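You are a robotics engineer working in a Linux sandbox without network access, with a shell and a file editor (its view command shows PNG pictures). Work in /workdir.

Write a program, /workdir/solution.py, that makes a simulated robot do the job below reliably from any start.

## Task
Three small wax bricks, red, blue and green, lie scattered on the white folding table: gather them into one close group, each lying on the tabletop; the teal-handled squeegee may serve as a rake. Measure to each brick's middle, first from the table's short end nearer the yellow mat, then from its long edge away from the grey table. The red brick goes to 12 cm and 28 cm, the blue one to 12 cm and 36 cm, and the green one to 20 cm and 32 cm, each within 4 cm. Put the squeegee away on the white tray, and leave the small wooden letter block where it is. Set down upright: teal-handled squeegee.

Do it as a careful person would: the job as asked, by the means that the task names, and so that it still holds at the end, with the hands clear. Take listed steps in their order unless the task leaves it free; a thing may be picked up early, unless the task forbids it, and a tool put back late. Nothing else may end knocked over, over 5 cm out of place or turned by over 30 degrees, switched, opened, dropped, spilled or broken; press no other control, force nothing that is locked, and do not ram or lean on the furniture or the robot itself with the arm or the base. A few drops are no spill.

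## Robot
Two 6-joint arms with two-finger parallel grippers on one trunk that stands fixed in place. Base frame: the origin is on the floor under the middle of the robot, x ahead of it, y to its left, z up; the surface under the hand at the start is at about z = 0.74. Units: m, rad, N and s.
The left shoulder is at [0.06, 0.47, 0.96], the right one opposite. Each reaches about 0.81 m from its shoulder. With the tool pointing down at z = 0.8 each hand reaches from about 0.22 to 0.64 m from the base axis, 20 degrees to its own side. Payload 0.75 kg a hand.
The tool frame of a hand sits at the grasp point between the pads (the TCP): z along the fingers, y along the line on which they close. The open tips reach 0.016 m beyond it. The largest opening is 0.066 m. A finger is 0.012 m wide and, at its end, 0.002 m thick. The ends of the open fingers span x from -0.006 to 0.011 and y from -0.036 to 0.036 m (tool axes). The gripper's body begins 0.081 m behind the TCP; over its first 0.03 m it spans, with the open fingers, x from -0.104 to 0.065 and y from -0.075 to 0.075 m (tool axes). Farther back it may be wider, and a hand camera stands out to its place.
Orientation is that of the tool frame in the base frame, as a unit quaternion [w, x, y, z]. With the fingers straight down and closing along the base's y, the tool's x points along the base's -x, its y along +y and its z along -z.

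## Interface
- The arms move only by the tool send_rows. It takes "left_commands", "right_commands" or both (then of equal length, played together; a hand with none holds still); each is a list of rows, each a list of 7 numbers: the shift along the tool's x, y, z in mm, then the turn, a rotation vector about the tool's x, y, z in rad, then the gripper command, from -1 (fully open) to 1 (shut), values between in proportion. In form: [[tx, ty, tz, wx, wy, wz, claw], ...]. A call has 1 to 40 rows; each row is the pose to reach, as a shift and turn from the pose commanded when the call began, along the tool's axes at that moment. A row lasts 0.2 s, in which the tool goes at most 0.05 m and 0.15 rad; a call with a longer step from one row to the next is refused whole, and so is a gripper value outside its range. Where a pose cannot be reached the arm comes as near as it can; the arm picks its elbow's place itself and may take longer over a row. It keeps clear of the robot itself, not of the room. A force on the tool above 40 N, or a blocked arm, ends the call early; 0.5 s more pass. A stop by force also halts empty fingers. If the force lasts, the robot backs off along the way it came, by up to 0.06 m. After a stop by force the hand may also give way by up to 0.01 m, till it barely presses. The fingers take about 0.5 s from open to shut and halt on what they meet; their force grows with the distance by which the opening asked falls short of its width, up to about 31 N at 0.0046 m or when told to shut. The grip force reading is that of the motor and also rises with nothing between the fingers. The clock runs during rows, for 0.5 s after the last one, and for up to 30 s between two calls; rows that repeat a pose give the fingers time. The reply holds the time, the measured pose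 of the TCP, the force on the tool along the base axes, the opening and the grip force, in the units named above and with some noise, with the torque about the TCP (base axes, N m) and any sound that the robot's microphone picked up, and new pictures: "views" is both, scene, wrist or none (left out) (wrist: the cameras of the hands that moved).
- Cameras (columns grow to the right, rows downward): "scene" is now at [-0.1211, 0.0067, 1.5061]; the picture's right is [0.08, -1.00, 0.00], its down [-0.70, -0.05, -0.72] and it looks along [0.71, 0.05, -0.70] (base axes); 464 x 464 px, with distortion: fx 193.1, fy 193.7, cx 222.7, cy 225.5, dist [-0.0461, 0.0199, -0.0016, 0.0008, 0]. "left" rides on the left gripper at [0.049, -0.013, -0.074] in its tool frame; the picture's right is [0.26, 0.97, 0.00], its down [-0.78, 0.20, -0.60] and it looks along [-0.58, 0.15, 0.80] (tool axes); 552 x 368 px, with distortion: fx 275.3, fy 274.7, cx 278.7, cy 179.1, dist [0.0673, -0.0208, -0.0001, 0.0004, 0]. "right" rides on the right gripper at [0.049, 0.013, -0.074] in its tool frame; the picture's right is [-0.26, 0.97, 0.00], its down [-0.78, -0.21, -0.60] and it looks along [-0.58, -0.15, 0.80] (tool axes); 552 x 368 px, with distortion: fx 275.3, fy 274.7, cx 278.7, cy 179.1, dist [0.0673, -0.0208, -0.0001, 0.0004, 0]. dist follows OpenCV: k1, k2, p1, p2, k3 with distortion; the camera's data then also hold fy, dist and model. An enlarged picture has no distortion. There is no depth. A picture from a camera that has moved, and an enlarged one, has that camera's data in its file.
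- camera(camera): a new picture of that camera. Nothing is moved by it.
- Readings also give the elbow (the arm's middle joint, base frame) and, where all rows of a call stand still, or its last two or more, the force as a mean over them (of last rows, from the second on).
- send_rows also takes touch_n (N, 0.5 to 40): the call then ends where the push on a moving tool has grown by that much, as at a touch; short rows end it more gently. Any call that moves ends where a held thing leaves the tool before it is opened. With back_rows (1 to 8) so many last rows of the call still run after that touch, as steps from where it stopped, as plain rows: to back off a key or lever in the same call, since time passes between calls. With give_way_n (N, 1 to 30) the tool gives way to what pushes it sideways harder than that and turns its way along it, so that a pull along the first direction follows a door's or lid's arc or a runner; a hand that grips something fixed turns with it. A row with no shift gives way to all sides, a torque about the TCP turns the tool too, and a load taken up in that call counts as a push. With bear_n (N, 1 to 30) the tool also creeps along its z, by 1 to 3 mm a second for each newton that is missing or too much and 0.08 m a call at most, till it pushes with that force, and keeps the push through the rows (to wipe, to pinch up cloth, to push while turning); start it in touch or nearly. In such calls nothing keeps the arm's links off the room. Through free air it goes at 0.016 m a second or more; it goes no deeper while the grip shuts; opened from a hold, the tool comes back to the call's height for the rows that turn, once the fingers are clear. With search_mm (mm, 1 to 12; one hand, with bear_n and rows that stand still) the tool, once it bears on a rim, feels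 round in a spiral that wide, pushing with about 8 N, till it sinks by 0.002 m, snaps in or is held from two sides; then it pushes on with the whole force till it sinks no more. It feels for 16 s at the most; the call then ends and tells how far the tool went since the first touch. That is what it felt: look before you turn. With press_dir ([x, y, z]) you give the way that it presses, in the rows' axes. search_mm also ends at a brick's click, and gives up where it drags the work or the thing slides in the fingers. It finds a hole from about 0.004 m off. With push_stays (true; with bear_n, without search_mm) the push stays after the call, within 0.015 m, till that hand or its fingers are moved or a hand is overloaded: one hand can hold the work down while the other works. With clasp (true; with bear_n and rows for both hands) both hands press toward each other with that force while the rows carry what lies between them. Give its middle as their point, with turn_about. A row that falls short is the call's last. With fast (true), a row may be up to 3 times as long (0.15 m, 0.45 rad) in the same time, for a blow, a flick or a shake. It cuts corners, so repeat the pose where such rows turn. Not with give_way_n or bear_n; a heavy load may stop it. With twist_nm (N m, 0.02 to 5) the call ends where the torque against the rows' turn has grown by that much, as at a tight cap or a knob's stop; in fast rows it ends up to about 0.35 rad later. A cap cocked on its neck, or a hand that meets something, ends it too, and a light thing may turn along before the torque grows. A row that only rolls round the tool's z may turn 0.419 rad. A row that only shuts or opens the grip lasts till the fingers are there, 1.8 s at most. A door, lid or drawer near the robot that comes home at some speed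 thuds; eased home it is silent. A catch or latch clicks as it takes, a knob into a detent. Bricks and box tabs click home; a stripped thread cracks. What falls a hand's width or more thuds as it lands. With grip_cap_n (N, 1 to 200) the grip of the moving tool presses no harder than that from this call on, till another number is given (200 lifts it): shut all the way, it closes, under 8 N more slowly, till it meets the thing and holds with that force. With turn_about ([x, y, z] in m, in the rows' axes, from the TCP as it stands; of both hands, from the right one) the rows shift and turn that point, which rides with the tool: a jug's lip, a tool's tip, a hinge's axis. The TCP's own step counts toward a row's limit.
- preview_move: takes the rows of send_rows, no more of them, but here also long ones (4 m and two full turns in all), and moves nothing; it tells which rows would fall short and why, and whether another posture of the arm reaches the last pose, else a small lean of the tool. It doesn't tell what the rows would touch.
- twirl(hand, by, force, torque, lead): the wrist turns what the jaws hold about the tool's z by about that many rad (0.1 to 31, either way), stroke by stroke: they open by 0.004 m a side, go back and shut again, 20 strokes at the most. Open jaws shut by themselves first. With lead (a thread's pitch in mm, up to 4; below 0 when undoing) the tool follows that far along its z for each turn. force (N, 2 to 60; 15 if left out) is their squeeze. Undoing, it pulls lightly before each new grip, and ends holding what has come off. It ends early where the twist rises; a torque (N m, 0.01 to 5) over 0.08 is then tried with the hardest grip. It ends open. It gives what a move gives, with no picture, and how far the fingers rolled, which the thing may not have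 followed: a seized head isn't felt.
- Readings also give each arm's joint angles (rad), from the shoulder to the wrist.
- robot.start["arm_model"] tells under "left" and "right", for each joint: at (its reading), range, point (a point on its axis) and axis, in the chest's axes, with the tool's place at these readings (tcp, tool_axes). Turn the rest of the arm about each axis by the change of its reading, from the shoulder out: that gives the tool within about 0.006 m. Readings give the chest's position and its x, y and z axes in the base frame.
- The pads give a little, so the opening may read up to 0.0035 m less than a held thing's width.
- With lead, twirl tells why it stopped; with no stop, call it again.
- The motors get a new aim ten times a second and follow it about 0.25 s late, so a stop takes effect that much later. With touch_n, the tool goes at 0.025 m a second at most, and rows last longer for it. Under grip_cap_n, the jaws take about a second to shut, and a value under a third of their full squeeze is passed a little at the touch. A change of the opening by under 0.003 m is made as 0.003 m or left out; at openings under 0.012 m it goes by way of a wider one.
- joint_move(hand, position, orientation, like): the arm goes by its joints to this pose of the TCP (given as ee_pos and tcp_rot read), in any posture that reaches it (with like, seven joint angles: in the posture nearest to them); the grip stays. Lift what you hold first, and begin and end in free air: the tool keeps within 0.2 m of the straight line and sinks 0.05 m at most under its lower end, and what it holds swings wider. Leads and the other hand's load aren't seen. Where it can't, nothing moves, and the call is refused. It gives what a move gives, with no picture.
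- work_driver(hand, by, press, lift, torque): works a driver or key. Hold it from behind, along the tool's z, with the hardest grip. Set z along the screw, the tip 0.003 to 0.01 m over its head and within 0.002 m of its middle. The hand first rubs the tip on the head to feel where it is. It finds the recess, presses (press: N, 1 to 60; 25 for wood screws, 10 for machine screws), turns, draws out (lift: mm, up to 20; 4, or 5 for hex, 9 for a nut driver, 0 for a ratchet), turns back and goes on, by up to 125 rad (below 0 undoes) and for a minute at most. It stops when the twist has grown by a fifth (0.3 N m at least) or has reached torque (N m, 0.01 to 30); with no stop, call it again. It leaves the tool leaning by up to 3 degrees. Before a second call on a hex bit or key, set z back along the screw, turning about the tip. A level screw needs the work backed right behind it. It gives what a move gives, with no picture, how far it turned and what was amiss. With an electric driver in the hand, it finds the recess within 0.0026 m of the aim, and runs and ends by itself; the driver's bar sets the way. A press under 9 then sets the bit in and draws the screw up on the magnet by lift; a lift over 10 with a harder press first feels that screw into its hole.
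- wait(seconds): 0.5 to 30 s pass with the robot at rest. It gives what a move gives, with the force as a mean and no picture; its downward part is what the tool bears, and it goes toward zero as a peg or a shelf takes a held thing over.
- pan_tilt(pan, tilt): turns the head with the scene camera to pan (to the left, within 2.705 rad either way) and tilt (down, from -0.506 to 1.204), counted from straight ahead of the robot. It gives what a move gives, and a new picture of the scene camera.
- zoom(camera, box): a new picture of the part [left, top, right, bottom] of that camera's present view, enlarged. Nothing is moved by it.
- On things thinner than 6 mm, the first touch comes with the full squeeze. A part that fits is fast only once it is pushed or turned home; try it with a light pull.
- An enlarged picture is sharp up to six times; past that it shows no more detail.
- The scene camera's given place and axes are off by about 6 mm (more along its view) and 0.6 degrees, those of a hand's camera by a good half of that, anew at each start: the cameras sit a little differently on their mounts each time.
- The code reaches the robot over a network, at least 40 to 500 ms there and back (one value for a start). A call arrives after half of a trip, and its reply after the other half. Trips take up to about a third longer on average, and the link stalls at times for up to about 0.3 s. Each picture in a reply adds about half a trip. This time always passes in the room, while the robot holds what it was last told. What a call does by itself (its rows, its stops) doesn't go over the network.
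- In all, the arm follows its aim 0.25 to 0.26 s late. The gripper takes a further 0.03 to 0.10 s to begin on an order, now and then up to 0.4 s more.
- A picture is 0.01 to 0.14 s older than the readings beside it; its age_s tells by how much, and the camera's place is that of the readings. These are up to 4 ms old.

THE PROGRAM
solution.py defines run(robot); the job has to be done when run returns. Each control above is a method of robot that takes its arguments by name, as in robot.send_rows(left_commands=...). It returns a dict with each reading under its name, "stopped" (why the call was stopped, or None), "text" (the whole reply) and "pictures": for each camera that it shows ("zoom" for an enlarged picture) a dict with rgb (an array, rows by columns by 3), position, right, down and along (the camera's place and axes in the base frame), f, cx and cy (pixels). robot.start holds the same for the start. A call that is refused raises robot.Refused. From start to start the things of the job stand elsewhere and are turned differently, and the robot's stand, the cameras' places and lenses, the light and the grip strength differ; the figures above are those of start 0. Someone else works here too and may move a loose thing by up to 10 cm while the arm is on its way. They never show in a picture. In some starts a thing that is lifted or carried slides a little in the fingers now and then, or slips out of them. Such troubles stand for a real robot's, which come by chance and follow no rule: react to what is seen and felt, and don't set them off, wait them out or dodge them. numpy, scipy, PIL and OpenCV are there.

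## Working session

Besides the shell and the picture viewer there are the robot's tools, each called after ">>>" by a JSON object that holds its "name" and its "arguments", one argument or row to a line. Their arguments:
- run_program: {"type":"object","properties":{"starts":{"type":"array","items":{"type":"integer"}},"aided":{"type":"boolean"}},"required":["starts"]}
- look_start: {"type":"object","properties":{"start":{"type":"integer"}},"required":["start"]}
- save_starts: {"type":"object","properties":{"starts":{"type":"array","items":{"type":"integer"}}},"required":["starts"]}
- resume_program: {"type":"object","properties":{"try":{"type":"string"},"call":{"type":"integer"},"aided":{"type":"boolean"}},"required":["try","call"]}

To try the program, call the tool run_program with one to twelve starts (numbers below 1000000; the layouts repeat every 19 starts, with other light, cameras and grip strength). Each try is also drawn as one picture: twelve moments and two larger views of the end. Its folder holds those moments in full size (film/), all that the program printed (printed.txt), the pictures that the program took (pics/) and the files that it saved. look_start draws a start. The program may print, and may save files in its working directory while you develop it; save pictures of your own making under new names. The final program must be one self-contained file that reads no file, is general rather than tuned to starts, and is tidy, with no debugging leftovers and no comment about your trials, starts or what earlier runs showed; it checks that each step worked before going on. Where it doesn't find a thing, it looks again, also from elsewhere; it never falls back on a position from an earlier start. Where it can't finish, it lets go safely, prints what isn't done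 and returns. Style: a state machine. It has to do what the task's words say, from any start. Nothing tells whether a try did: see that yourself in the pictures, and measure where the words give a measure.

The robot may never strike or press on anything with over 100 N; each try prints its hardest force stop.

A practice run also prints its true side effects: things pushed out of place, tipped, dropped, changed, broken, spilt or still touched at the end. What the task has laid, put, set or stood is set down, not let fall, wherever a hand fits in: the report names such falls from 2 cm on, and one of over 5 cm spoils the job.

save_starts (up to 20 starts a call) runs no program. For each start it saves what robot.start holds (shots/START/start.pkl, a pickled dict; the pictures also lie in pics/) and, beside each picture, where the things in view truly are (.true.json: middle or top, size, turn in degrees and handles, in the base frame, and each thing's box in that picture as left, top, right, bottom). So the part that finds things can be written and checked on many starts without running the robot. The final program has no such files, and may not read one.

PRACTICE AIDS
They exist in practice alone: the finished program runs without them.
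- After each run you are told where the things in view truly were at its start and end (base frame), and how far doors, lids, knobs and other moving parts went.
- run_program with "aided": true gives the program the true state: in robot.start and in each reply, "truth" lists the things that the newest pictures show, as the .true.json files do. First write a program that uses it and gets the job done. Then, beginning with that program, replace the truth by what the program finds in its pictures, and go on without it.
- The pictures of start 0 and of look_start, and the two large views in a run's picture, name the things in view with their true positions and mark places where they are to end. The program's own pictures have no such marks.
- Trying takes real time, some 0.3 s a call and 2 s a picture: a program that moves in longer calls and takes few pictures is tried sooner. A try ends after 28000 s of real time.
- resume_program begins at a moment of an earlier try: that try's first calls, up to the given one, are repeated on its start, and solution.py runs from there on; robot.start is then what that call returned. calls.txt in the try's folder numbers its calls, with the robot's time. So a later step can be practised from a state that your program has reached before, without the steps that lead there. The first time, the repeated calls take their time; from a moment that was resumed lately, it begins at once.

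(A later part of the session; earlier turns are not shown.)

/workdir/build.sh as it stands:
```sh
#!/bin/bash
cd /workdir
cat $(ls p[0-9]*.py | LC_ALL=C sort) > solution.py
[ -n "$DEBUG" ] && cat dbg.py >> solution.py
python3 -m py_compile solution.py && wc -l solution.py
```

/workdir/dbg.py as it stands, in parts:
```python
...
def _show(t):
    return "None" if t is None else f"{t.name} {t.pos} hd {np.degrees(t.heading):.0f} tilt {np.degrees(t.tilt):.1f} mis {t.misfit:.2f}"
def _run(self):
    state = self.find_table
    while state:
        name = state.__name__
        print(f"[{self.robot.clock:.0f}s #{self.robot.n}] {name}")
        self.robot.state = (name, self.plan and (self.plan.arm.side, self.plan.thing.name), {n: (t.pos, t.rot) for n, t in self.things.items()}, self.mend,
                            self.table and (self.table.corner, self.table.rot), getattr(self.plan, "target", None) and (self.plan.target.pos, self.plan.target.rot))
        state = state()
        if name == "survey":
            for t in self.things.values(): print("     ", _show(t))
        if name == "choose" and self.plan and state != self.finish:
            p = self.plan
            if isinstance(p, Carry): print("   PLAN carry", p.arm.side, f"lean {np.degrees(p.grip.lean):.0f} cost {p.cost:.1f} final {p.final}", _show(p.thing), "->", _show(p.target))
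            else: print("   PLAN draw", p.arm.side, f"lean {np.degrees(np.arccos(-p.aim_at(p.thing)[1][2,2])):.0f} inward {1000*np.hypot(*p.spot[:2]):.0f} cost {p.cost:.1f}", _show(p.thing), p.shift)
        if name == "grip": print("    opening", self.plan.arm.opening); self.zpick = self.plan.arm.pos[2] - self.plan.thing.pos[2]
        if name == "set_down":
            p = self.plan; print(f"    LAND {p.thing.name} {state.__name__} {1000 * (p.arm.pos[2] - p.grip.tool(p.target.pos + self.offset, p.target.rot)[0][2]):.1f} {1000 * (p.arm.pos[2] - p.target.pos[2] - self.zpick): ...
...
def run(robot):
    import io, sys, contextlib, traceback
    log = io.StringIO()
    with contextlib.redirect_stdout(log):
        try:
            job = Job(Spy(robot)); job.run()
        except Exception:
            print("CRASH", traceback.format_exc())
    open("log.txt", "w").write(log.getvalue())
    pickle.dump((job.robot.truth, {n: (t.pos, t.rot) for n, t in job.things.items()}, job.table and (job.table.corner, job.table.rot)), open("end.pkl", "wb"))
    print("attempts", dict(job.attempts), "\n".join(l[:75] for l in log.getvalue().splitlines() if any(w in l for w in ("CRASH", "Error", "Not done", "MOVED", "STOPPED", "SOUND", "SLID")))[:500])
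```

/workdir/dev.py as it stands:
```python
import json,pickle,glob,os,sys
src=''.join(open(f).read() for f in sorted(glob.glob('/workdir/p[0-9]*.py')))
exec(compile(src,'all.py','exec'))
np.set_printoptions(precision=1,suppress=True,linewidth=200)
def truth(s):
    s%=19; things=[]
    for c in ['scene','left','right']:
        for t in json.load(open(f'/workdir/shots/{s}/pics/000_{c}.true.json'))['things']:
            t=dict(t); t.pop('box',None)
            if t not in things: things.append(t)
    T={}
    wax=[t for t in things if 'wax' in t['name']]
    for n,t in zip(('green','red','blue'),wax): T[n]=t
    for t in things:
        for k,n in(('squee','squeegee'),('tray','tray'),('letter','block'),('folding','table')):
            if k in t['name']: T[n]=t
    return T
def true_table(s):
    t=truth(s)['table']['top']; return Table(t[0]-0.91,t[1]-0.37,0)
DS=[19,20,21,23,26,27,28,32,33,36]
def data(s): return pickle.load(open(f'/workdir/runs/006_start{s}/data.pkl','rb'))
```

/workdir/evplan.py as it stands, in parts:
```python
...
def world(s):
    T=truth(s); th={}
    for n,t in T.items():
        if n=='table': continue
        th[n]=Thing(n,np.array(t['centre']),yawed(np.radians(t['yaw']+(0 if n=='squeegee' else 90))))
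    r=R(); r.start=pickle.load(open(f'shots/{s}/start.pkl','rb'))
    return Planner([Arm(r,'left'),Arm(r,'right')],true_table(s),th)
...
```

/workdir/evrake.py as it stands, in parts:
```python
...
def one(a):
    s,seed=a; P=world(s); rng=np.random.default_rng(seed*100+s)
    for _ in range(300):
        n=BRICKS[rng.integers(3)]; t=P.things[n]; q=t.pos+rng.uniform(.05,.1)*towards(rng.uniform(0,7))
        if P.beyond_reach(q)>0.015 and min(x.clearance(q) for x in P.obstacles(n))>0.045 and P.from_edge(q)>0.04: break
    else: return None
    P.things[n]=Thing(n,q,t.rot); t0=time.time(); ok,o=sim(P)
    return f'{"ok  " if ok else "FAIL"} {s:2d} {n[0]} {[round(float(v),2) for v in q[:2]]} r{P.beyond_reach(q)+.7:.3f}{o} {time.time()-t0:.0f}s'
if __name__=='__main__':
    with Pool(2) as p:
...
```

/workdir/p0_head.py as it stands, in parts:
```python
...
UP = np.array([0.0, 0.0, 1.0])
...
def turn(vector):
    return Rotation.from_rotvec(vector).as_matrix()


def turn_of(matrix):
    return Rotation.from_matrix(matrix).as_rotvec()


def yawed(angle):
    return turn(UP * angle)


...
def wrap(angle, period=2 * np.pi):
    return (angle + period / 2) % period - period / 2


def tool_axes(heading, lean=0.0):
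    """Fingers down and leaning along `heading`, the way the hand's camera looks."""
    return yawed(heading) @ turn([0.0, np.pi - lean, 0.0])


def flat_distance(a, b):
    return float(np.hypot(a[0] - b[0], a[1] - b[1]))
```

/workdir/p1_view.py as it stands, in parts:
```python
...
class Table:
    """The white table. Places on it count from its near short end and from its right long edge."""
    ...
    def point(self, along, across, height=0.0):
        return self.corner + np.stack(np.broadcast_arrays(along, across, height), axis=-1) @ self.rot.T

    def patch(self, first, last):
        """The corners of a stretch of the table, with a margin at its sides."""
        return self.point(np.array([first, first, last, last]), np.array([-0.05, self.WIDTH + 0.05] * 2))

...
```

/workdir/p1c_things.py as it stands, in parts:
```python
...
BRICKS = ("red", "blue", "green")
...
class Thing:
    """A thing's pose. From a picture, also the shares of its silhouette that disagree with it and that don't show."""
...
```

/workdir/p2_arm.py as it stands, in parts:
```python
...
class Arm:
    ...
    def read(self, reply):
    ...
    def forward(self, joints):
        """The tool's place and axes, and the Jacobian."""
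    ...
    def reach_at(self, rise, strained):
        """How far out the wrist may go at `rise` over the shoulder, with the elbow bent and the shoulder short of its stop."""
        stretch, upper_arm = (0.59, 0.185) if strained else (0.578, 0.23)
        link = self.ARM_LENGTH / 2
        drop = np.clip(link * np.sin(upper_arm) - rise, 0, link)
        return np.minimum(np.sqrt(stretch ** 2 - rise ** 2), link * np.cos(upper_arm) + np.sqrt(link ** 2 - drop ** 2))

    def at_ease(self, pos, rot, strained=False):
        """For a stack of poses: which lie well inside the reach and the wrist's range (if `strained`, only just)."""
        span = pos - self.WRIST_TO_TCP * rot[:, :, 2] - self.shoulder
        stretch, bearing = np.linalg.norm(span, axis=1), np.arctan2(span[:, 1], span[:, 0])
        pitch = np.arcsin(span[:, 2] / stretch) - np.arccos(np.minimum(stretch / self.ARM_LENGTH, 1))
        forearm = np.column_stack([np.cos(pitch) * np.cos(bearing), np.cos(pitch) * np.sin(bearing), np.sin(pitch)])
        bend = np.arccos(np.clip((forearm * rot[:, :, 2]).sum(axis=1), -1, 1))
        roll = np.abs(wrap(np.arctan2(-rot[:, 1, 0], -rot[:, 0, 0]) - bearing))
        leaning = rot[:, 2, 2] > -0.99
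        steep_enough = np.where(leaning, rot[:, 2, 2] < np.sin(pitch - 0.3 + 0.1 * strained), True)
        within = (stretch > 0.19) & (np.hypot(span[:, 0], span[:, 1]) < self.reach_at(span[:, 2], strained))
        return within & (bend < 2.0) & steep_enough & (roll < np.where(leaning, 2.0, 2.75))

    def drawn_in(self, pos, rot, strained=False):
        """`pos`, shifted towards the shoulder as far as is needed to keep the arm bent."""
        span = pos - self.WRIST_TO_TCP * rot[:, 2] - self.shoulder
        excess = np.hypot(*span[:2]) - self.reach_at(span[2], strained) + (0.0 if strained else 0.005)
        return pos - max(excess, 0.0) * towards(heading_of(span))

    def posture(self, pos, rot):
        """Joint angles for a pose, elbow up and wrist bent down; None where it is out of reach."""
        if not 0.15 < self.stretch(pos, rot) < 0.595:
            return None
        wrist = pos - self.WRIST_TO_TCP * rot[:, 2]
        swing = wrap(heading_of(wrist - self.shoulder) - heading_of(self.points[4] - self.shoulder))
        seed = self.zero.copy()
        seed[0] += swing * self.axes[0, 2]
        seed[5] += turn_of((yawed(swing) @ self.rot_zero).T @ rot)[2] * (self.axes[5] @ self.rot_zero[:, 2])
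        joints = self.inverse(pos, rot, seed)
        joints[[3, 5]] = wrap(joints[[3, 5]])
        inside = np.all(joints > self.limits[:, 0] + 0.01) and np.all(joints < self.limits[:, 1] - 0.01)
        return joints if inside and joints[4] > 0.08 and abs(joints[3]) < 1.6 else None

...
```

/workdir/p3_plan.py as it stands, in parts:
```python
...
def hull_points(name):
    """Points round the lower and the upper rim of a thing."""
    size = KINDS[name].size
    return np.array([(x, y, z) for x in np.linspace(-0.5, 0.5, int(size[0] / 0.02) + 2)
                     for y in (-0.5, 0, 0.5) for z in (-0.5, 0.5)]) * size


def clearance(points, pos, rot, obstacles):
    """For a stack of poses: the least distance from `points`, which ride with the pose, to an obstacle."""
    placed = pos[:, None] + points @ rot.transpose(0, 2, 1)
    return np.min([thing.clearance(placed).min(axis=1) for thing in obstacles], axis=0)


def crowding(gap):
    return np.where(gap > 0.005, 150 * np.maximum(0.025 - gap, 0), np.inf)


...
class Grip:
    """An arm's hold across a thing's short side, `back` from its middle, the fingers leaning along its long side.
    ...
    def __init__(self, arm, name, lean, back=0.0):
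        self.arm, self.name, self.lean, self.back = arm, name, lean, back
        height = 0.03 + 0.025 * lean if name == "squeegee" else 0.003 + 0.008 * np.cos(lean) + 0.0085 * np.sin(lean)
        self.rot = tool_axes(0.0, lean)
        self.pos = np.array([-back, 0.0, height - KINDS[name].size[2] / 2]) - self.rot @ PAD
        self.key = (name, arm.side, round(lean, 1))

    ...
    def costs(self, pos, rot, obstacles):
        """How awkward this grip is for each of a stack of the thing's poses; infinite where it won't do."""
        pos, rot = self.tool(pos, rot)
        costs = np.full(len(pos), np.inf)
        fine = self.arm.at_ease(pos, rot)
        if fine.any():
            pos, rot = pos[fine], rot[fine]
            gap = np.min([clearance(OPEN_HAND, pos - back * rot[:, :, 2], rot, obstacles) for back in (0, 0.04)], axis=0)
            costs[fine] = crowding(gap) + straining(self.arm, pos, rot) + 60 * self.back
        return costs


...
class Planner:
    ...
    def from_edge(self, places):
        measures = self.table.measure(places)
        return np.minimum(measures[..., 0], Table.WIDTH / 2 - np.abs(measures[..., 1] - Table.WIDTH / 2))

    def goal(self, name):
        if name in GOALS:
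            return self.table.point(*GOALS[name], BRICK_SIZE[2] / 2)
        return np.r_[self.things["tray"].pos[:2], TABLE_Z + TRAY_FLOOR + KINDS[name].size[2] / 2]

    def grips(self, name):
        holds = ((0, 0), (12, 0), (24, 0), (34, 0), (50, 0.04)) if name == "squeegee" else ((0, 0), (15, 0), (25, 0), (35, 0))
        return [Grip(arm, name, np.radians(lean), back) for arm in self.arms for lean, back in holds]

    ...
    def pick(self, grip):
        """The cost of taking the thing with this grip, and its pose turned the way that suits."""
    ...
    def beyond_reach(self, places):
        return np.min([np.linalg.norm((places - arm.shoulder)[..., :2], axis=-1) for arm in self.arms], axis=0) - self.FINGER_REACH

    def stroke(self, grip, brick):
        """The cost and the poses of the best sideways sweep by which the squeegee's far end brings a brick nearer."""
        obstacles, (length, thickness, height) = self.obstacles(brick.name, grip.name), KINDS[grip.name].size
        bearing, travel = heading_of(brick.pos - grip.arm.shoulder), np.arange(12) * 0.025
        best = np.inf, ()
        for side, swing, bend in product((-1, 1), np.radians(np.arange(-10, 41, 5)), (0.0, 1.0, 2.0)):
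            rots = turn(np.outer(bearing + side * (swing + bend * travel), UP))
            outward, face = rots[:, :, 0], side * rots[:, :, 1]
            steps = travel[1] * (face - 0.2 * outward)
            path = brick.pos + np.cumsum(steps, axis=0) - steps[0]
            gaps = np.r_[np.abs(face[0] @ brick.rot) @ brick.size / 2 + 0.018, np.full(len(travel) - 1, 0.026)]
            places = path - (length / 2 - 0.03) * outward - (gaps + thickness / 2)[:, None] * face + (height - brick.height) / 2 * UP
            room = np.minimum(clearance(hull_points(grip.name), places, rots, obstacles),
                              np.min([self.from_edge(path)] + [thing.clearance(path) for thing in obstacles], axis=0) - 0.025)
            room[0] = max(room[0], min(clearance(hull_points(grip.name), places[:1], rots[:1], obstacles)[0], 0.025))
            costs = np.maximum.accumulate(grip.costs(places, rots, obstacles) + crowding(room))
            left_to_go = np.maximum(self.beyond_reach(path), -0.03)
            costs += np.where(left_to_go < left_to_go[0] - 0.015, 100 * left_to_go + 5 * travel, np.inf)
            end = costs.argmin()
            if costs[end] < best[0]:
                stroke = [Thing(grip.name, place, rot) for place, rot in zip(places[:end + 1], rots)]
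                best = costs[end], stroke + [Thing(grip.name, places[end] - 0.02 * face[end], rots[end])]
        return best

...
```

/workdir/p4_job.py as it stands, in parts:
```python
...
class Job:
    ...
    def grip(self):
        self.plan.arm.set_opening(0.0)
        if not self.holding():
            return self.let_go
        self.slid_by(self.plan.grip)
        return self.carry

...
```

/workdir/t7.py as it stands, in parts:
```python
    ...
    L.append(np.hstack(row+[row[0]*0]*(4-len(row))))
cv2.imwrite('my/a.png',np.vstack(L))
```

```bash
cd /workdir && python3 - <<'EOF'
s=open('p2_arm.py').read()
s=s.replace('''    def at_ease(self, pos, rot, strained=False):
        """For a stack of poses: which lie well inside the reach and the wrist's range (if `strained`, only just)."""
''','''    def at_ease(self, pos, rot, strained=False, sideways=False):
        """For a stack of poses: which lie well inside the reach and the wrist's range (if `strained`, only just).

        The wrist bends down, or if allowed `sideways`."""
''')
s=s.replace('''        within = (stretch''','''        aside = np.abs(rot[:, 1, 2] * np.cos(bearing) - rot[:, 0, 2] * np.sin(bearing))
        within = (stretch''')
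s=s.replace('''(bend < 2.0) & steep_enough & (roll''','''(bend < 2.0) & (steep_enough | sideways & (aside > 0.85 * np.sin(np.maximum(bend, 0.4)))) & (roll''')
s=s.replace('''        joints[[3, 5]] = wrap(joints[[3, 5]])
''','''        joints[[3, 5]] = wrap(joints[[3, 5]] + np.pi * (joints[4] < 0))
        joints[4] = abs(joints[4])
''')
s=s.replace("abs(joints[3]) < 1.6 else None","abs(joints[3]) < 2.4 else None")
s=s.replace('''elbow up and wrist bent down; None''','''elbow up and wrist bent down or sideways; None''')
open('p2_arm.py','w').write(s)
s=open('p3_plan.py').read()
s=s.replace("fine = self.arm.at_ease(pos, rot)\n","fine = self.arm.at_ease(pos, rot, sideways=self.back > 0)\n")
s=s.replace("(50, 0.04))","(50, 0.045))")
open('p3_plan.py','w').write(s)
EOF
cat > t11.py <<'EOF'
exec(open('evplan.py').read().split("def simulate")[0])
np.set_printoptions(precision=2)
P=world(4); a=P.arms[0]; rng=np.random.default_rng(0); bad=0; n=0; J=[]
for _ in range(4000):
    pos=np.array([rng.uniform(.2,.75),rng.uniform(-.2,.5),0.797]); rot=tool_axes(rng.uniform(-3,3),np.radians(50))
    if a.at_ease(pos[None],rot[None],sideways=True)[0]:
        n+=1; j=a.posture(pos,rot)
        if j is None: bad+=1; continue
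        p,r,_=a.forward(j); J.append(np.r_[j,np.linalg.norm(p-pos)*1000,np.linalg.norm(turn_of(r.T@rot))])
print(n,bad,np.min(J,0),np.max(J,0))
EOF
python3 t11.py; time OMP_NUM_THREADS=1 python3 evrake.py 0 3 | grep -E "FAIL|RAKE|50"
```

```text
769 0 [-0.69  0.33  0.8  -2.15  0.32 -3.02  0.    0.  ] [1.6  1.13 2.7  2.15 1.6  3.   0.02 0.  ]
FAIL  3 g [0.74, -0.12] r0.765 r:R15 b:R15 s:R12 s:L24 2s
FAIL  4 g [0.66, -0.02] r0.750 r:R15 b:dl44/0 s:R0 s:L50^5t2 2s
ok    5 b [0.68, -0.07] r0.736 r:R15 b:sR12 b:sR50^10t36RAKE4>0.670 b:R35 b:R25 g:dr28/0 s:L34 3s
FAIL  6 b [0.71, 0.12] r0.735 r:R0 b:sR0 b:sL50^3t3RAKE4>0.684 g:R15 s:L24 2s
ok    8 g [0.7, -0.12] r0.728 r:R15 b:L35 g:sR0 g:sR50^9t45RAKE3>0.685 g:dr42/0 g:R15 s:R24 3s
FAIL  9 g [0.73, -0.07] r0.781 r:R0 b:dl44/0 s:R24 s:L24 2s
ok   13 g [0.73, -0.17] r0.731 r:R15 b:dl24/0 b:L25 g:sR0 g:sR50^8t34RAKE5>0.666 g:R35 g:R15 s:R12 s:L24 4s
ok   18 g [0.76, -0.18] r0.755 r:R0 b:dl40/0 g:sR50^9t46RAKE3>0.715 g:dr44/0 g:R15 s:R0 s:R24 2s
ok    1 g [0.68, 0.04] r0.754 r:dr14/0 r:R15 b:L15 g:sR12 g:sL50^3t0RAKE6>0.663 g:L35 s:R12 s:L24 6s
ok    2 b [0.65, 0.04] r0.734 r:dr26/0 b:sR0 b:sL50^3t3RAKE5>0.670 b:L35 b:R15 g:dr34/0 s:L24 3s
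ok    3 g [0.72, -0.15] r0.732 r:R15 b:R15 g:sR12 g:sR50^10t37RAKE5>0.667 g:R35 s:L24 2s
FAIL  4 b [0.72, 0.1] r0.760 r:R15 g:dr38/0 s:R0 s:L50^5t2 2s
ok    5 g [0.73, -0.18] r0.731 r:R15 b:dr32/0 g:sR12 g:sR50^3t4RAKE3>0.688 g:dr42/0 s:L24 2s
ok    6 b [0.66, 0.06] r0.730 r:R0 b:sR0 b:sL50^3t3RAKE4>0.671 b:L35 b:R0 g:R15 s:L24 3s
ok    7 g [0.75, -0.21] r0.734 r:R0 b:dr16/0 g:sR0 g:sR50^3t4RAKE4>0.668 g:R35 s:R34 4s
ok    8 g [0.76, -0.18] r0.753 r:R15 b:L35 g:sR0 g:sR50^9t42RAKE2>0.728 g:dr44/10 g:R15 s:R24 3s
ok    9 b [0.71, 0.03] r0.783 r:R0 g:dr44/0 b:sR50^5t13RAKE5>0.659 b:dl34/0 s:R24 s:L24 2s
ok   10 b [0.66, 0.0] r0.758 r:R15 b:sR0 b:sL50^5t0RAKE1>0.740 b:dl44/18 b:L15 g:dr38/0 s:R0 s:L24 3s
ok   12 b [0.67, 0.02] r0.753 r:R0 b:sR12 b:sL50^3t4RAKE6>0.662 b:L35 b:R25 g:dr14/0 s:L24 3s
ok   16 g [0.62, 0.0] r0.729 r:R15 b:L25 g:sR0 g:sR50^9t40RAKE3>0.658 g:dl34/0 s:R12 s:L24 2s
ok   17 g [0.7, -0.07] r0.757 r:R15 b:L25 g:sR0 g:sR50^10t41RAKE7>0.665 g:dr36/0 s:R12 s:L12 6s
ok    0 g [0.65, 0.04] r0.729 r:dr8/0 b:L25 g:sR0 g:sL50^6t17RAKE4>0.670 g:L35 s:R12 s:L0 6s
ok    4 b [0.74, 0.16] r0.746 r:R15 b:dl44/20 g:dr38/0 s:R0 s:L50^5t2 1s
ok    5 g [0.75, -0.24] r0.727 r:R15 b:dr32/0 g:sR12 g:sR50^3t4RAKE2>0.703 g:dr44/0 g:R25 s:L24 2s
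ok    7 g [0.72, -0.15] r0.735 r:R0 b:dr16/0 g:sR0 g:sR50^10t42RAKE5>0.671 g:R35 s:R34 3s
ok    8 g [0.69, -0.1] r0.733 r:R15 b:L35 g:sR0 g:sR50^5t6RAKE5>0.669 g:R35 g:R0 s:R24 3s
FAIL  9 g [0.73, -0.05] r0.790 r:R0 b:dl44/0 s:R24 s:L24 2s
ok   12 b [0.63, 0.01] r0.732 r:R0 b:sR12 b:sL50^10t38RAKE4>0.653 b:dr32/0 g:dr14/0 s:L24 2s
ok   16 g [0.62, -0.01] r0.727 r:R15 b:L25 g:sR0 g:sR50^9t41RAKE3>0.670 g:dr42/0 s:R12 s:L24 2s
ok   17 g [0.7, -0.07] r0.758 r:R15 b:L25 g:sR0 g:sR50^10t40RAKE3>0.721 g:dr44/4 s:R12 s:L12 5s
FAIL 18 b [0.67, 0.02] r0.761 r:R0 g:dr38/0 g:R0 s:R0 s:R24 3s
real	1m11.854s
user	2m20.800s
sys	0m1.695s
```

```bash
cd /workdir && sed -i 's/straining(self.arm, pos, rot) + 60 \* self.back/straining(self.arm, pos, rot) + 150 * self.back/' p3_plan.py && cat > t12.py <<'EOF'
exec(open('evrake.py').read().split("if __name__")[0])
import matplotlib; matplotlib.use('Agg'); import matplotlib.pyplot as plt
cases=[tuple(map(int,a.split(':'))) for a in sys.argv[1:]]
fig,ax=plt.subplots(2,3,figsize=(16,10))
_sim=sim
def box(A,t,c,**k):
    p=t.pos+np.array([[1,1,0],[1,-1,0],[-1,-1,0],[-1,1,0],[1,1,0]])*t.size/2@t.rot.T; A.plot(-p[:,1],p[:,0],c=c,**k)
for A,c in zip(ax.ravel(),cases):
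    def sim(P):
        r=_sim(P)
        for n,t in P.things.items(): box(A,t,dict(squeegee='c',tray='gray',block='orange').get(n,n))
        box(A,P.fixtures[0],'k'); q=P.table.patch(0,.8); A.plot(-P.table.point(np.array([.8,0,0,.8]),np.array([0,0,.74,.74]))[:,1],P.table.point(np.array([.8,0,0,.8]),np.array([0,0,.74,.74]))[:,0],'k')
        for a in P.arms: A.add_patch(plt.Circle((-a.shoulder[1],a.shoulder[0]),.7,fill=False,ls=':'))
        for n in BRICKS:
            if flat_distance(P.things[n].pos,P.goal(n))>.03:
                for g in P.grips('squeegee'):
                    if g.back:
                        cost,st=P.stroke(g,P.things[n]); print(c,n,g.arm.side,cost,len(st),P.pick(g)[0])
                        for t in st: box(A,t,'m',lw=.4)
        return r
    print(one(c)); A.set_aspect('equal'); A.set_xlim(-.55,.55); A.set_ylim(.1,.95); A.set_title(str(c))
plt.tight_layout(); plt.savefig('my/a.png',dpi=80)
EOF
python3 t12.py 3:0 4:0 6:0 9:0 4:1 18:2
```

```text
Traceback (most recent call last):
  File "/workdir/t12.py", line 2, in <module>
    import matplotlib; matplotlib.use('Agg'); import matplotlib.pyplot as plt
    ^^^^^^^^^^^^^^^^^
ModuleNotFoundError: No module named 'matplotlib'
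```

```bash
cd /workdir && cat > t12.py <<'EOF'
exec(open('evrake.py').read().split("if __name__")[0])
cases=[tuple(map(int,a.split(':'))) for a in sys.argv[1:]]
_sim=sim; L=[]
COL=dict(squeegee=(160,160,0),tray=(128,128,128),block=(0,140,255),red=(0,0,255),green=(0,160,0),blue=(255,0,0))
px=lambda p: np.c_[250-500*p[:,1],500-500*p[:,0]].astype(np.int32)
def box(A,t,c,w=2): cv2.polylines(A,[px(t.pos+np.array([[1,1,0],[1,-1,0],[-1,-1,0],[-1,1,0]])*t.size/2@t.rot.T)],True,c,w)
for c in cases:
    A=np.full((450,500,3),255,np.uint8)
    def sim(P):
        r=_sim(P)
        for n,t in P.things.items(): box(A,t,COL[n])
        box(A,P.fixtures[0],(0,0,0),1); cv2.polylines(A,[px(P.table.point(np.array([.8,0,0,.8]),np.array([0,0,.74,.74])))],False,(0,0,0))
        for a in P.arms: cv2.circle(A,tuple(map(int,px(a.shoulder[None])[0])),350,(200,200,200))
        for n in BRICKS:
            if flat_distance(P.things[n].pos,P.goal(n))>.03:
                for g in P.grips('squeegee'):
                    if g.back:
                        cost,st=P.stroke(g,P.things[n]); print(c,n,g.arm.side,cost,len(st),P.pick(g)[0])
                        for t in st: box(A,t,(255,0,255),1)
        return r
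    print(one(c)); cv2.putText(A,str(c),(5,15),0,.5,(0,0,0)); L.append(A)
while len(L)%3: L.append(L[0]*0)
cv2.imwrite('my/a.png',np.vstack([np.hstack(L[i:i+3]) for i in range(0,len(L),3)]))
EOF
python3 t12.py 3:0 4:0 6:0 9:0 4:1 18:2
```

```text
(3, 0) green left inf 0 inf
(3, 0) green right inf 0 inf
FAIL  3 g [0.74, -0.12] r0.765 r:R15 b:R15 s:R12 s:L24 2s
(4, 0) green left inf 0 inf
(4, 0) green right inf 0 inf
FAIL  4 g [0.66, -0.02] r0.750 r:R15 b:dl44/0 s:R12 s:L12 2s
(6, 0) blue left inf 0 inf
(6, 0) blue right inf 0 inf
FAIL  6 b [0.71, 0.12] r0.735 r:R0 b:sR0 b:sL50^3t3RAKE4>0.684 g:R15 s:L24 2s
(9, 0) green left inf 0 inf
(9, 0) green right inf 0 inf
FAIL  9 g [0.73, -0.07] r0.781 r:R0 b:dl44/0 s:R24 s:L24 2s
(4, 1) blue left inf 0 inf
(4, 1) blue right inf 0 inf
FAIL  4 b [0.72, 0.1] r0.760 r:R15 g:dr38/0 s:R12 s:L12 2s
(18, 2) blue left inf 0 10.284254060232163
(18, 2) blue right inf 0 7.8988356568729925
FAIL 18 b [0.67, 0.02] r0.761 r:R0 g:dr38/0 g:R0 s:R0 s:R24 3s
```

View /workdir/my/a.png

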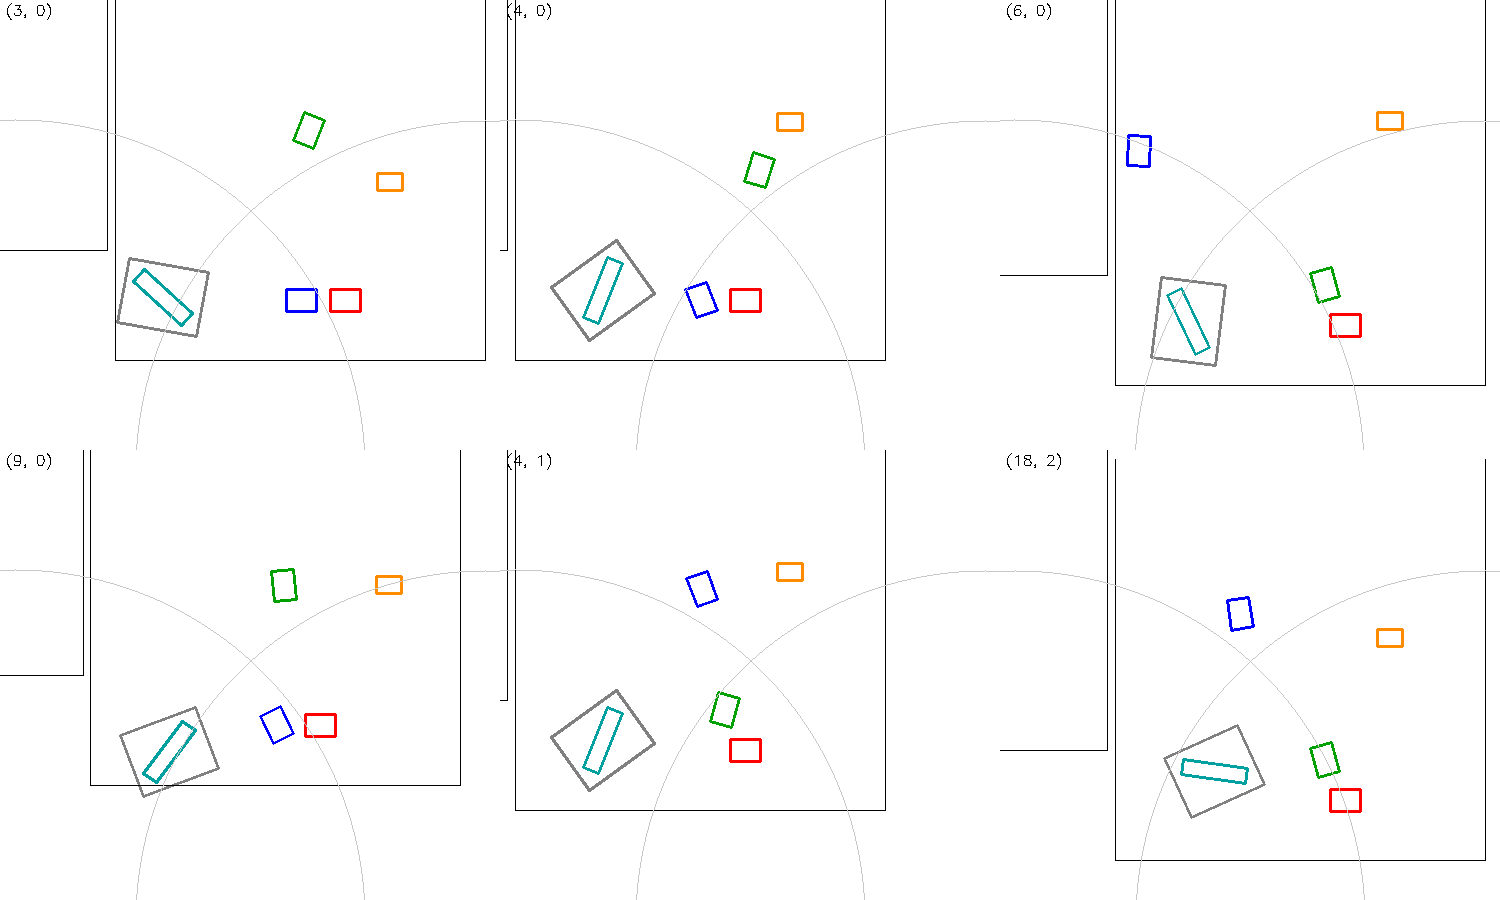

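```bash
cd /workdir && python3 - <<'EOF'
s=open('p2_arm.py').read()
old=s[s.index("        forearm = np.column_stack"):s.index("    def drawn_in")]
new='''        forearm = turn(np.outer(bearing, UP)) @ turn(np.outer(pitch, [0, -1, 0]))
        along, aside, up = (rot[:, None, :, 2] @ forearm)[:, 0].T
        roll = np.abs(wrap(np.arctan2(-rot[:, 1, 0], -rot[:, 0, 0]) - bearing))
        leaning = rot[:, 2, 2] > -0.99
        if sideways:
            bent = (np.hypot(aside, up) > 0.18) & (up < 0.6 * np.abs(aside))
        else:
            bent = ~leaning | (rot[:, 2, 2] < np.sin(pitch - 0.3 + 0.1 * strained))
        within = (stretch > 0.19) & (np.hypot(span[:, 0], span[:, 1]) < self.reach_at(span[:, 2], strained))
        return within & bent & (along > -0.416) & (roll < np.where(leaning, 2.0, 2.75))

'''
s=s.replace(old,new)
open('p2_arm.py','w').write(s)
s=open('p3_plan.py').read()
old=s[s.index("            room = np.minimum(clearance(hull_points(grip.name)"):s.index("            left_to_go = np.maximum(self.beyond_reach")]
new='''            room = np.min([self.from_edge(path) - 0.1] + [thing.clearance(path) - 0.03 for thing in obstacles], axis=0)
            room = np.minimum(room + max(0.015 - room[0], 0), clearance(hull_points(grip.name), places, rots, obstacles))
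            costs = np.maximum.accumulate(grip.costs(places, rots, obstacles) + crowding(room))
'''
s=s.replace(old,new)
open('p3_plan.py','w').write(s)
EOF
python3 t11.py
cat > t13.py <<'EOF'
exec(open('evplan.py').read().split("def simulate")[0])
P=world(4); P.things.clear(); P.fixtures=P.fixtures[1:]; P.table=Table(0.2,-0.37,0)
for lean in (44,47,50,53):
    print('lean',lean)
    for y in (0,0.08,0.16):
        o=''
        for r in (.72,.74,.76,.78,.80):
            b=Thing('blue',np.array([.06+np.sqrt(r*r-(.47-y)**2),y,.749]),yawed(.4)); best=(np.inf,)
            for a in P.arms:
                c,st=P.stroke(Grip(a,'squeegee',np.radians(lean),0.045),b)
                if c<best[0]:
                    e,l=st[-2],st[-1]; q=e.pos+0.035*e.rot[:,0]+0.042*(e.pos-l.pos)/0.02; best=(c,f'{a.side[0]}{len(st)-2:2d}>{P.beyond_reach(q)+.7:.3f}')
            o+=f' | {r:.2f} '+(best[1] if len(best)>1 else '---------')
        print(y,o)
EOF
python3 t13.py
```

```text
1121 0 [-0.69  0.33  0.8  -2.13  0.18 -3.    0.    0.  ] [1.6  1.13 2.7  2.13 1.6  3.   0.02 0.  ]
lean 44
0  | 0.72 r 2>0.670 | 0.74 l 3>0.665 | 0.76 l 4>0.659 | 0.78 l 5>0.654 | 0.80 l 6>0.649
0.08  | 0.72 l 4>0.669 | 0.74 l 7>0.666 | 0.76 l 8>0.655 | 0.78 l 8>0.671 | 0.80 l 9>0.664
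0.16  | 0.72 l 4>0.669 | 0.74 l 7>0.661 | 0.76 l10>0.661 | 0.78 l11>0.668 | 0.80 l11>0.694
lean 47
0  | 0.72 r 2>0.670 | 0.74 r 3>0.666 | 0.76 l 4>0.659 | 0.78 r 5>0.655 | 0.80 l 6>0.649
0.08  | 0.72 l 4>0.669 | 0.74 l 6>0.661 | 0.76 l 8>0.655 | 0.78 l 8>0.669 | 0.80 l 9>0.664
0.16  | 0.72 l 4>0.669 | 0.74 l 6>0.661 | 0.76 l 8>0.667 | 0.78 l11>0.668 | 0.80 l11>0.694
lean 50
0  | 0.72 r 2>0.670 | 0.74 l 3>0.667 | 0.76 l 4>0.660 | 0.78 l 5>0.654 | 0.80 l 6>0.649
0.08  | 0.72 l 4>0.669 | 0.74 l 6>0.661 | 0.76 l 8>0.655 | 0.78 l 8>0.669 | 0.80 l 9>0.670
0.16  | 0.72 l 4>0.669 | 0.74 l 6>0.661 | 0.76 l 8>0.667 | 0.78 l11>0.668 | 0.80 l11>0.687
lean 53
0  | 0.72 r 2>0.670 | 0.74 l 3>0.665 | 0.76 l 4>0.660 | 0.78 r 5>0.655 | 0.80 r 6>0.651
0.08  | 0.72 l 4>0.669 | 0.74 l 6>0.661 | 0.76 l 8>0.655 | 0.78 l 9>0.648 | 0.80 l 9>0.665
0.16  | 0.72 l 4>0.669 | 0.74 l 6>0.661 | 0.76 l 8>0.667 | 0.78 l11>0.668 | 0.80 l11>0.687
```

```bash
cd /workdir && sed -i 's/for lean in (44,47,50,53)/for lean in (36,40)/' t13.py && python3 t13.py && sed -i 's/(50, 0.045))/(44, 0.045))/' p3_plan.py && time OMP_NUM_THREADS=1 python3 evrake.py 0 6 > my/ev.txt; grep -c . my/ev.txt; grep -c RAKE my/ev.txt; grep -E "FAIL|BAD|NOROUTE" my/ev.txt; grep -oE "44\^[0-9]+t[0-9]+" my/ev.txt | sort | uniq -c | sort -k1,1nr | awk '{printf "%s:%s ",$2,$1}'
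```

```text
lean 36
0  | 0.72 l 2>0.670 | 0.74 l 3>0.665 | 0.76 l 4>0.659 | 0.78 l 5>0.654 | 0.80 ---------
0.08  | 0.72 l 5>0.666 | 0.74 l 7>0.661 | 0.76 l 8>0.652 | 0.78 l 8>0.671 | 0.80 ---------
0.16  | 0.72 l 5>0.666 | 0.74 l 8>0.665 | 0.76 l11>0.662 | 0.78 l11>0.677 | 0.80 ---------
lean 40
0  | 0.72 l 2>0.670 | 0.74 l 3>0.665 | 0.76 l 4>0.660 | 0.78 l 5>0.654 | 0.80 ---------
0.08  | 0.72 l 4>0.669 | 0.74 l 7>0.661 | 0.76 l 8>0.655 | 0.78 l 8>0.671 | 0.80 ---------
0.16  | 0.72 l 4>0.669 | 0.74 l 8>0.665 | 0.76 l11>0.669 | 0.78 l11>0.677 | 0.80 ---------
106
68
ok    4 g [0.66, -0.02] r0.750 r:R15 b:dl44/0 g:sR0 g:sL44^BADWAY^3t3RAKE4>0.650 g:dr30/0 s:R24 s:L12 2s
44^5t13:4 44^3t4:3 44^4t7:3 44^7t25:3 44^10t37:2 44^3t3:2 44^4t10:2 44^4t8:2 44^5t0:2 44^5t11:2 44^5t12:2 44^5t14:2 44^5t6:2 44^6t10:2 44^6t9:2 44^7t16:2 44^7t24:2 44^7t28:2 44^8t36:2 44^9t32:2 44^3t2:1 44^3t5:1 44^4t6:1 44^4t9:1 44^5t15:1 44^5t17:1 44^5t2:1 44^5t7:1 44^6t11:1 44^6t18:1 44^6t20:1 44^6t21:1 44^6t23:1 44^7t14:1 44^7t27:1 44^7t30:1 44^8t26:1 44^8t32:1 44^8t35:1 44^9t30:1 44^9t40:1 44^9t42:1 
real	2m30.026s
user	4m51.629s
sys	0m3.114s
```

```bash
cd /workdir && python3 - <<'EOF'
s=open('dbg.py').read()
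s=s.replace('''final {p.final}", _show(p.thing)''','''final {p.final}{' RAKE %d' % len(p.stroke) if p.stroke else ''}", _show(p.thing)''')
s=s.replace('''if any(w in l for w in ("CRASH"''','''if any(w in l for w in ("RAKE", "CRASH"''')
open('dbg.py','w').write(s)
EOF
DEBUG=1 ./build.sh
```

```text
1425 solution.py
```

>>> {"name": "resume_program", "arguments": {
  "try": "013_start61",
  "call": 45,
  "aided": true
}}

```text
start 61: the program ran to its end; ended at 699 s after 540 calls; force stops 0; side effects: none; picture: runs/021_start61/film.png
truly, at the start (base frame, m): encaustic wax cake middle [0.595, -0.059, 0.749], turned 73.0 degrees; white folding table top [1.19, 0.1, 0.74], turned -180.0 degrees; encaustic wax cake middle [0.53, -0.153, 0.749], turned 166.0 degrees; encaustic wax cake middle [0.68, 0.16, 0.749], turned -68.0 degrees; teal-handled squeegee middle [0.393, -0.217, 0.775], turned 84.0 degrees; gesso tray middle [0.419, 0.294, 0.749], turned -144.0 degrees
truly, at the end (base frame, m): encaustic wax cake middle [0.493, 0.036, 0.749], turned 86.0 degrees; white folding table top [1.19, 0.1, 0.74], turned -180.0 degrees; encaustic wax cake middle [0.396, 0.012, 0.749], turned 179.0 degrees; encaustic wax cake middle [0.4, 0.097, 0.749], turned 134.0 degrees; teal-handled squeegee middle [0.423, 0.295, 0.787], turned 157.0 degrees; gesso tray middle [0.419, 0.294, 0.749], turned -144.0 degrees; paint jar lid middle [0.577, 0.605, 0.9], turned 114.0 degrees; paint jar middle [0.577, 0.605, 0.865], turned 114.0 degrees; paint jar lid middle [0.578, 0.605, 0.817], turned 105.0 degrees; paint jar lid middle [0.669, 0.538, 0.9], turned 114.0 degrees; paint jar middle [0.578, 0.605, 0.782], turned 105.0 degrees; paint jar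 middle [0.669, 0.538, 0.865], turned 114.0 degrees; paint jar lid middle [0.67, 0.538, 0.817], turned 105.0 degrees; paint jar middle [0.67, 0.538, 0.782], turned 105.0 degrees; paint jar lid middle [0.702, 0.652, 0.9], turned 114.0 degrees; paint jar lid middle [0.52, 0.8, 0.809], turned 160.0 degrees
attempts {'blue': 6, 'green': 1, 'squeegee': 2}     #23 SLID 36 grip [ 7.991 -0.662 37.532]
   PLAN carry left lean 44 cost 13.5 final False RAKE 9 squeegee [ 0.376 -0
    #105 MOVED blue [0.736 0.137 0.749] hd 24 tilt 0.0 mis 0.07 -> blue [0.
   PLAN carry left lean 44 cost 15.4 final False RAKE 10 squeegee [ 0.379 -
    #204 MOVED blue [0.76  0.184 0.749] hd 169 tilt 0.0 mis 0.06 -> blue [0
   PLAN carry left lean 44 cost 17.1 final False RAKE 8 squeegee [ 0.386 -0
    #259 SLID 18 grip [-46.058  -1.159  33.297]
    #261 SLID 14 grip [-39.1
```

```bash
cd /workdir && awk '/RAKE/{f=1} f' runs/021_start61/log.txt | grep -v -E "^      (tray|red|green|block)" | head -90 | cut -c1-140
```

```text
   PLAN carry left lean 44 cost 13.5 final False RAKE 9 squeegee [ 0.376 -0.167  0.775] hd -80 tilt 0.0 mis 0.00 -> squeegee [0.682 0.079 0.
[117s #47] reach
      #48 move left [0.329 0.005 0.96 ] ok True err [-1.   3.  -2.1] str 0.573 F [-13.7, 22.9, -6.5] op 0.0661
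      #49 move left [ 0.354 -0.036  0.883] ok True err [-1.2 -1.1 -2.2] str 0.463 F [7.9, -10.0, -1.7] op 0.0661
    #51 sight squeegee [ 0.388 -0.166  0.779] hd -78 tilt 1.8 mis 0.04 off [11.886  0.617  4.152] up [-0.01   1.793]
      #52 move left [ 0.367 -0.065  0.851] ok True err [0.7 0.1 4.3] str 0.484 F [-9.3, 13.2, 5.3] op 0.0661
    #53 sight squeegee [ 0.387 -0.167  0.778] hd -79 tilt 2.0 mis 0.02 off [-0.563 -1.269 -0.738] up [0.873 1.83 ]
      #54 move left [ 0.377 -0.11   0.807] ok True err [ 0.1 -0.4 -2.8] str 0.528 F [-11.2, 16.5, 5.5] op 0.0661
      #55 move left [ 0.377 -0.112  0.805] ok True err [ 0.3 -1.3 -2.1] str 0.530 F [-12.6, 16.8, 6.0] op 0.0661
      #56 move left [ 0.378 -0.115  0.803] ok True err [ 0.9 -1.3 -2.4] str 0.532 F [-12.4, 17.2, 6.9] op 0.0661
      #57 move left [ 0.378 -0.117  0.8  ] ok True err [ 0.1 -0.7 -2.7] str 0.534 F [-12.8, 17.4, 5.8] op 0.0661
      #58 move left [ 0.378 -0.119  0.798] ok True err [-0.1 -0.9 -1.9] str 0.536 F [-12.3, 17.9, 5.7] op 0.0661
[136s #58] grip
    #60 held -1 grip [-45.609  -2.117  20.162]
    opening 0.0315
[137s #60] carry
      #61 move left [ 0.378 -0.121  0.827] ok True err [ -1.3   4.1 -12.5] str 0.538 F [14.6, -19.4, -12.0] op 0.0315
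    #62 held -0 grip [-45.022  -1.274  20.667]
      #63 move left [ 0.418 -0.089  0.827] ok True err [1.  0.2 0.7] str 0.537 F [-0.5, 1.1, -11.5] op 0.0315
    #64 held 0 grip [-45.948  -2.096  20.144]
      #65 move left [ 0.432 -0.079  0.829] ok True err [-0.8 -0.8  0.9] str 0.538 F [-0.2, -0.5, -11.0] op 0.0315
    #66 held -0 grip [-46.209  -1.929  19.927]
      #67 move left [ 0.439 -0.06   0.83 ] ok True err [-0.6 -0.4 -0.2] str 0.527 F [16.8, -20.5, -9.4] op 0.0315
    #68 held 2 grip [-46.367  -1.939  20.352]
      #69 move left [ 0.453 -0.021  0.833] ok True err [-1.   0.6  1.4] str 0.508 F [16.3, -17.2, -8.9] op 0.0315
    #70 held 0 grip [-46.23   -1.568  20.376]
      #71 move left [0.467 0.017 0.835] ok True err [0.1 0.4 0.8] str 0.489 F [16.4, -15.5, -9.1] op 0.0315
    #72 held -1 grip [-45.867  -1.819  20.568]
      #73 move left [0.481 0.055 0.835] ok True err [-0.4 -0.5 -0.7] str 0.472 F [15.0, -15.7, -8.4] op 0.0315
    #74 held -1 grip [-45.929  -1.739  20.458]
      #75 move left [0.495 0.093 0.835] ok True err [ 0.2 -0.8  0.2] str 0.455 F [15.5, -14.3, -8.9] op 0.0315
    #76 held 1 grip [-46.194  -1.638  20.054]
      #77 move left [0.508 0.131 0.833] ok True err [1.1 0.3 1.5] str 0.439 F [15.1, -11.9, -9.2] op 0.0315
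    #78 held 0 grip [-46.247  -1.14   20.089]
      #79 move left [0.515 0.15  0.831] ok True err [-1.1 -0.4  0.5] str 0.432 F [14.3, -12.9, -9.6] op 0.0315
    #80 held 0 grip [-46.16   -1.265  20.303]
      #81 move left [0.549 0.135 0.829] ok True err [0.  0.9 3.8] str 0.466 F [-12.4, 11.2, 2.8] op 0.0315
    #82 held 0 grip [-47.216  -1.084  20.427]
      #83 move left [0.582 0.12  0.827] ok True err [-0.3 -1.9 -1.8] str 0.501 F [-15.2, 13.6, 2.0] op 0.0315
    #84 held 5 grip [-48.984  -0.706  19.237]
      #85 move left [0.616 0.105 0.827] ok True err [0.8 1.3 0.2] str 0.535 F [-17.9, 13.9, 2.6] op 0.0315
    #86 held 0 grip [-49.3    -1.33   19.455]
      #87 move left [0.649 0.089 0.827] ok True err [ 0.9 -0.7 -1. ] str 0.570 F [-23.9, 18.8, 2.9] op 0.0315
    #88 held 1 grip [-49.292  -0.624  19.736]
[163s #89] set_down
      #90 move left [0.646 0.092 0.809] ok True err [-1.7 -0.2 -8. ] str 0.549 F [19.3, -16.9, -14.1] op 0.0315
      #91 move left [0.646 0.092 0.806] ok True err [-0.4 -0.3 -3.9] str 0.549 F [-3.9, 2.5, 1.2] op 0.0315
      #92 move left [0.646 0.092 0.803] ok True err [-0.  -0.3 -0.6] str 0.549 F [-11.2, 8.1, 4.9] op 0.0315
      #93 move left [0.646 0.092 0.8  ] ok True err [ 0.3 -0.5  1.8] str 0.550 F [-14.2, 10.5, 8.0] op 0.0315
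      #94 move left [0.646 0.092 0.797] ok True err [ 0.3 -0.6  1.4] str 0.550 F [-15.0, 11.5, 8.1] op 0.0315
    LAND squeegee rake 1.4 1.3
[171s #94] rake
      #95 move left [0.646 0.091 0.801] ok True err [-0.8 -0.3 -2.9] str 0.550 F [6.8, -4.9, -12.4] op 0.0315
      #96 move left [0.656 0.14  0.801] ok True err [-1.9 -1.1 -4.5] str 0.532 F [18.2, -13.1, -15.1] op 0.0315
      #97 move left [0.657 0.161 0.801] ok True err [0.4 1.  0.6] str 0.525 F [17.9, -11.5, -14.6] op 0.0315
      #98 move left [0.657 0.182 0.801] ok True err [ 0.8 -0.2  0.5] str 0.517 F [18.7, -11.2, -13.8] op 0.0315
      #99 move left [0.655 0.203 0.801] ok True err [-0.3 -0.3  2.3] str 0.508 F [17.9, -9.6, -13.3] op 0.0315
      #100 move left [0.653 0.223 0.801] ok True err [ 0.5 -0.2 -0.3] str 0.500 F [17.9, -10.1, -14.0] op 0.0315
      #101 move left [0.65  0.244 0.801] ok True err [ 0.4  0.3 -0.1] str 0.491 F [14.3, -6.6, -13.6] op 0.0315
      #102 move left [0.645 0.265 0.801] ok True err [-0.3 -1.7  0.6] str 0.482 F [17.8, -8.9, -14.3] op 0.0315
      #103 move left [0.64  0.285 0.801] ok True err [0.6 0.5 0.3] str 0.472 F [17.7, -8.0, -12.8] op 0.0315
      #104 move left [0.642 0.265 0.801] ok True err [1.  0.8 5. ] str 0.483 F [-15.1, 8.7, 5.1] op 0.0315
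    #105 MOVED blue [0.736 0.137 0.749] hd 24 tilt 0.0 mis 0.07 -> blue [0.76  0.184 0.749] hd 169 tilt 0.0 mis 0.06
[183s #105] carry
      #106 move left [0.643 0.266 0.826] ok True err [-1.1  0.1 -4.5] str 0.482 F [15.6, -7.1, -12.5] op 0.0315
    #107 held 5 grip [-49.796  -0.54   20.802]
      #108 move left [0.617 0.227 0.837] ok True err [0.4 0.8 0. ] str 0.490 F [-0.6, 1.2, -11.2] op 0.0315
    #109 held -1 grip [-49.859  -0.389  19.59 ]
      #110 move left [0.59  0.189 0.851] ok True err [-0.3  0.   0.3] str 0.499 F [-1.2, 1.8, -10.4] op 0.0315
    #111 held -1 grip [-49.111  -0.368  19.538]
      #112 move left [0.577 0.17  0.856] ok True err [-1.3 -0.5 -0.2] str 0.504 F [-0.5, 1.8, -12.0] op 0.0315
    #113 held -2 grip [-48.221  -0.435  19.55 ]
      #114 move left [0.551 0.131 0.864] ok True err [-0.1 -0.1 -1. ] str 0.512 F [-0.1, 0.4, -11.9] op 0.0315
    #115 held -1 grip [-47.507  -0.407  19.302]
      #116 move left [0.524 0.093 0.866] ok True err [1.8 1.4 3. ] str 0.516 F [-8.3, 7.1, -6.6] op 0.0315
    #117 held 1 grip [-48.005  -0.139  19.425]
      #118 move left [0.498 0.054 0.866] ok True err [ 1.2 -1.5  3.2] str 0.517 F [-10.1, 10.1, 1.8] op 0.0315
    #119 held -0 grip [-48.118  -0.989  19.338]
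      #120 move left [0.484 0.035 0.864] ok True err [-1.9  0.7 -3.2] str 0.517 F [3.5, -3.6, 4.3] op 0.0315
    #121 held 0 grip [-48.072  -1.073  19.662]
      #122 move left [ 0.458 -0.003  0.856] ok True err [-0.5  2.1 -0.3] str 0.515 F [-8.8, 10.0, 2.9] op 0.0315
    #123 held -2 grip [-47.257  -0.826  19.212]
      #124 move left [ 0.431 -0.042  0.846] ok True err [ 1.6 -1.   0.4] str 0.513 F [1.1, 0.0, 5.2] op 0.0315
    #125 held 0 grip [-47.123  -0.877  19.424]
      #126 move left [ 0.418 -0.061  0.84 ] ok True err [-0.1  0.7  0.8] str 0.513 F [-0.7, 1.5, 4.4] op 0.0315
    #127 held 1 grip [-47.449  -1.232  19.503]
      #128 move left [ 0.392 -0.1    0.828] ok True err [ 0.4 -2.9  1.9] str 0.516 F [-8.4, 11.6, 5.9] op 0.0315
    #129 held 1 grip [-47.947  -1.964  19.865]
      #130 move left [ 0.378 -0.119  0.826] ok True err [ 0.5  0.8 -1. ] str 0.519 F [-8.3, 14.4, 7.8] op 0.0315
    #131 held 1 grip [-48.307  -1.608  20.011]
```

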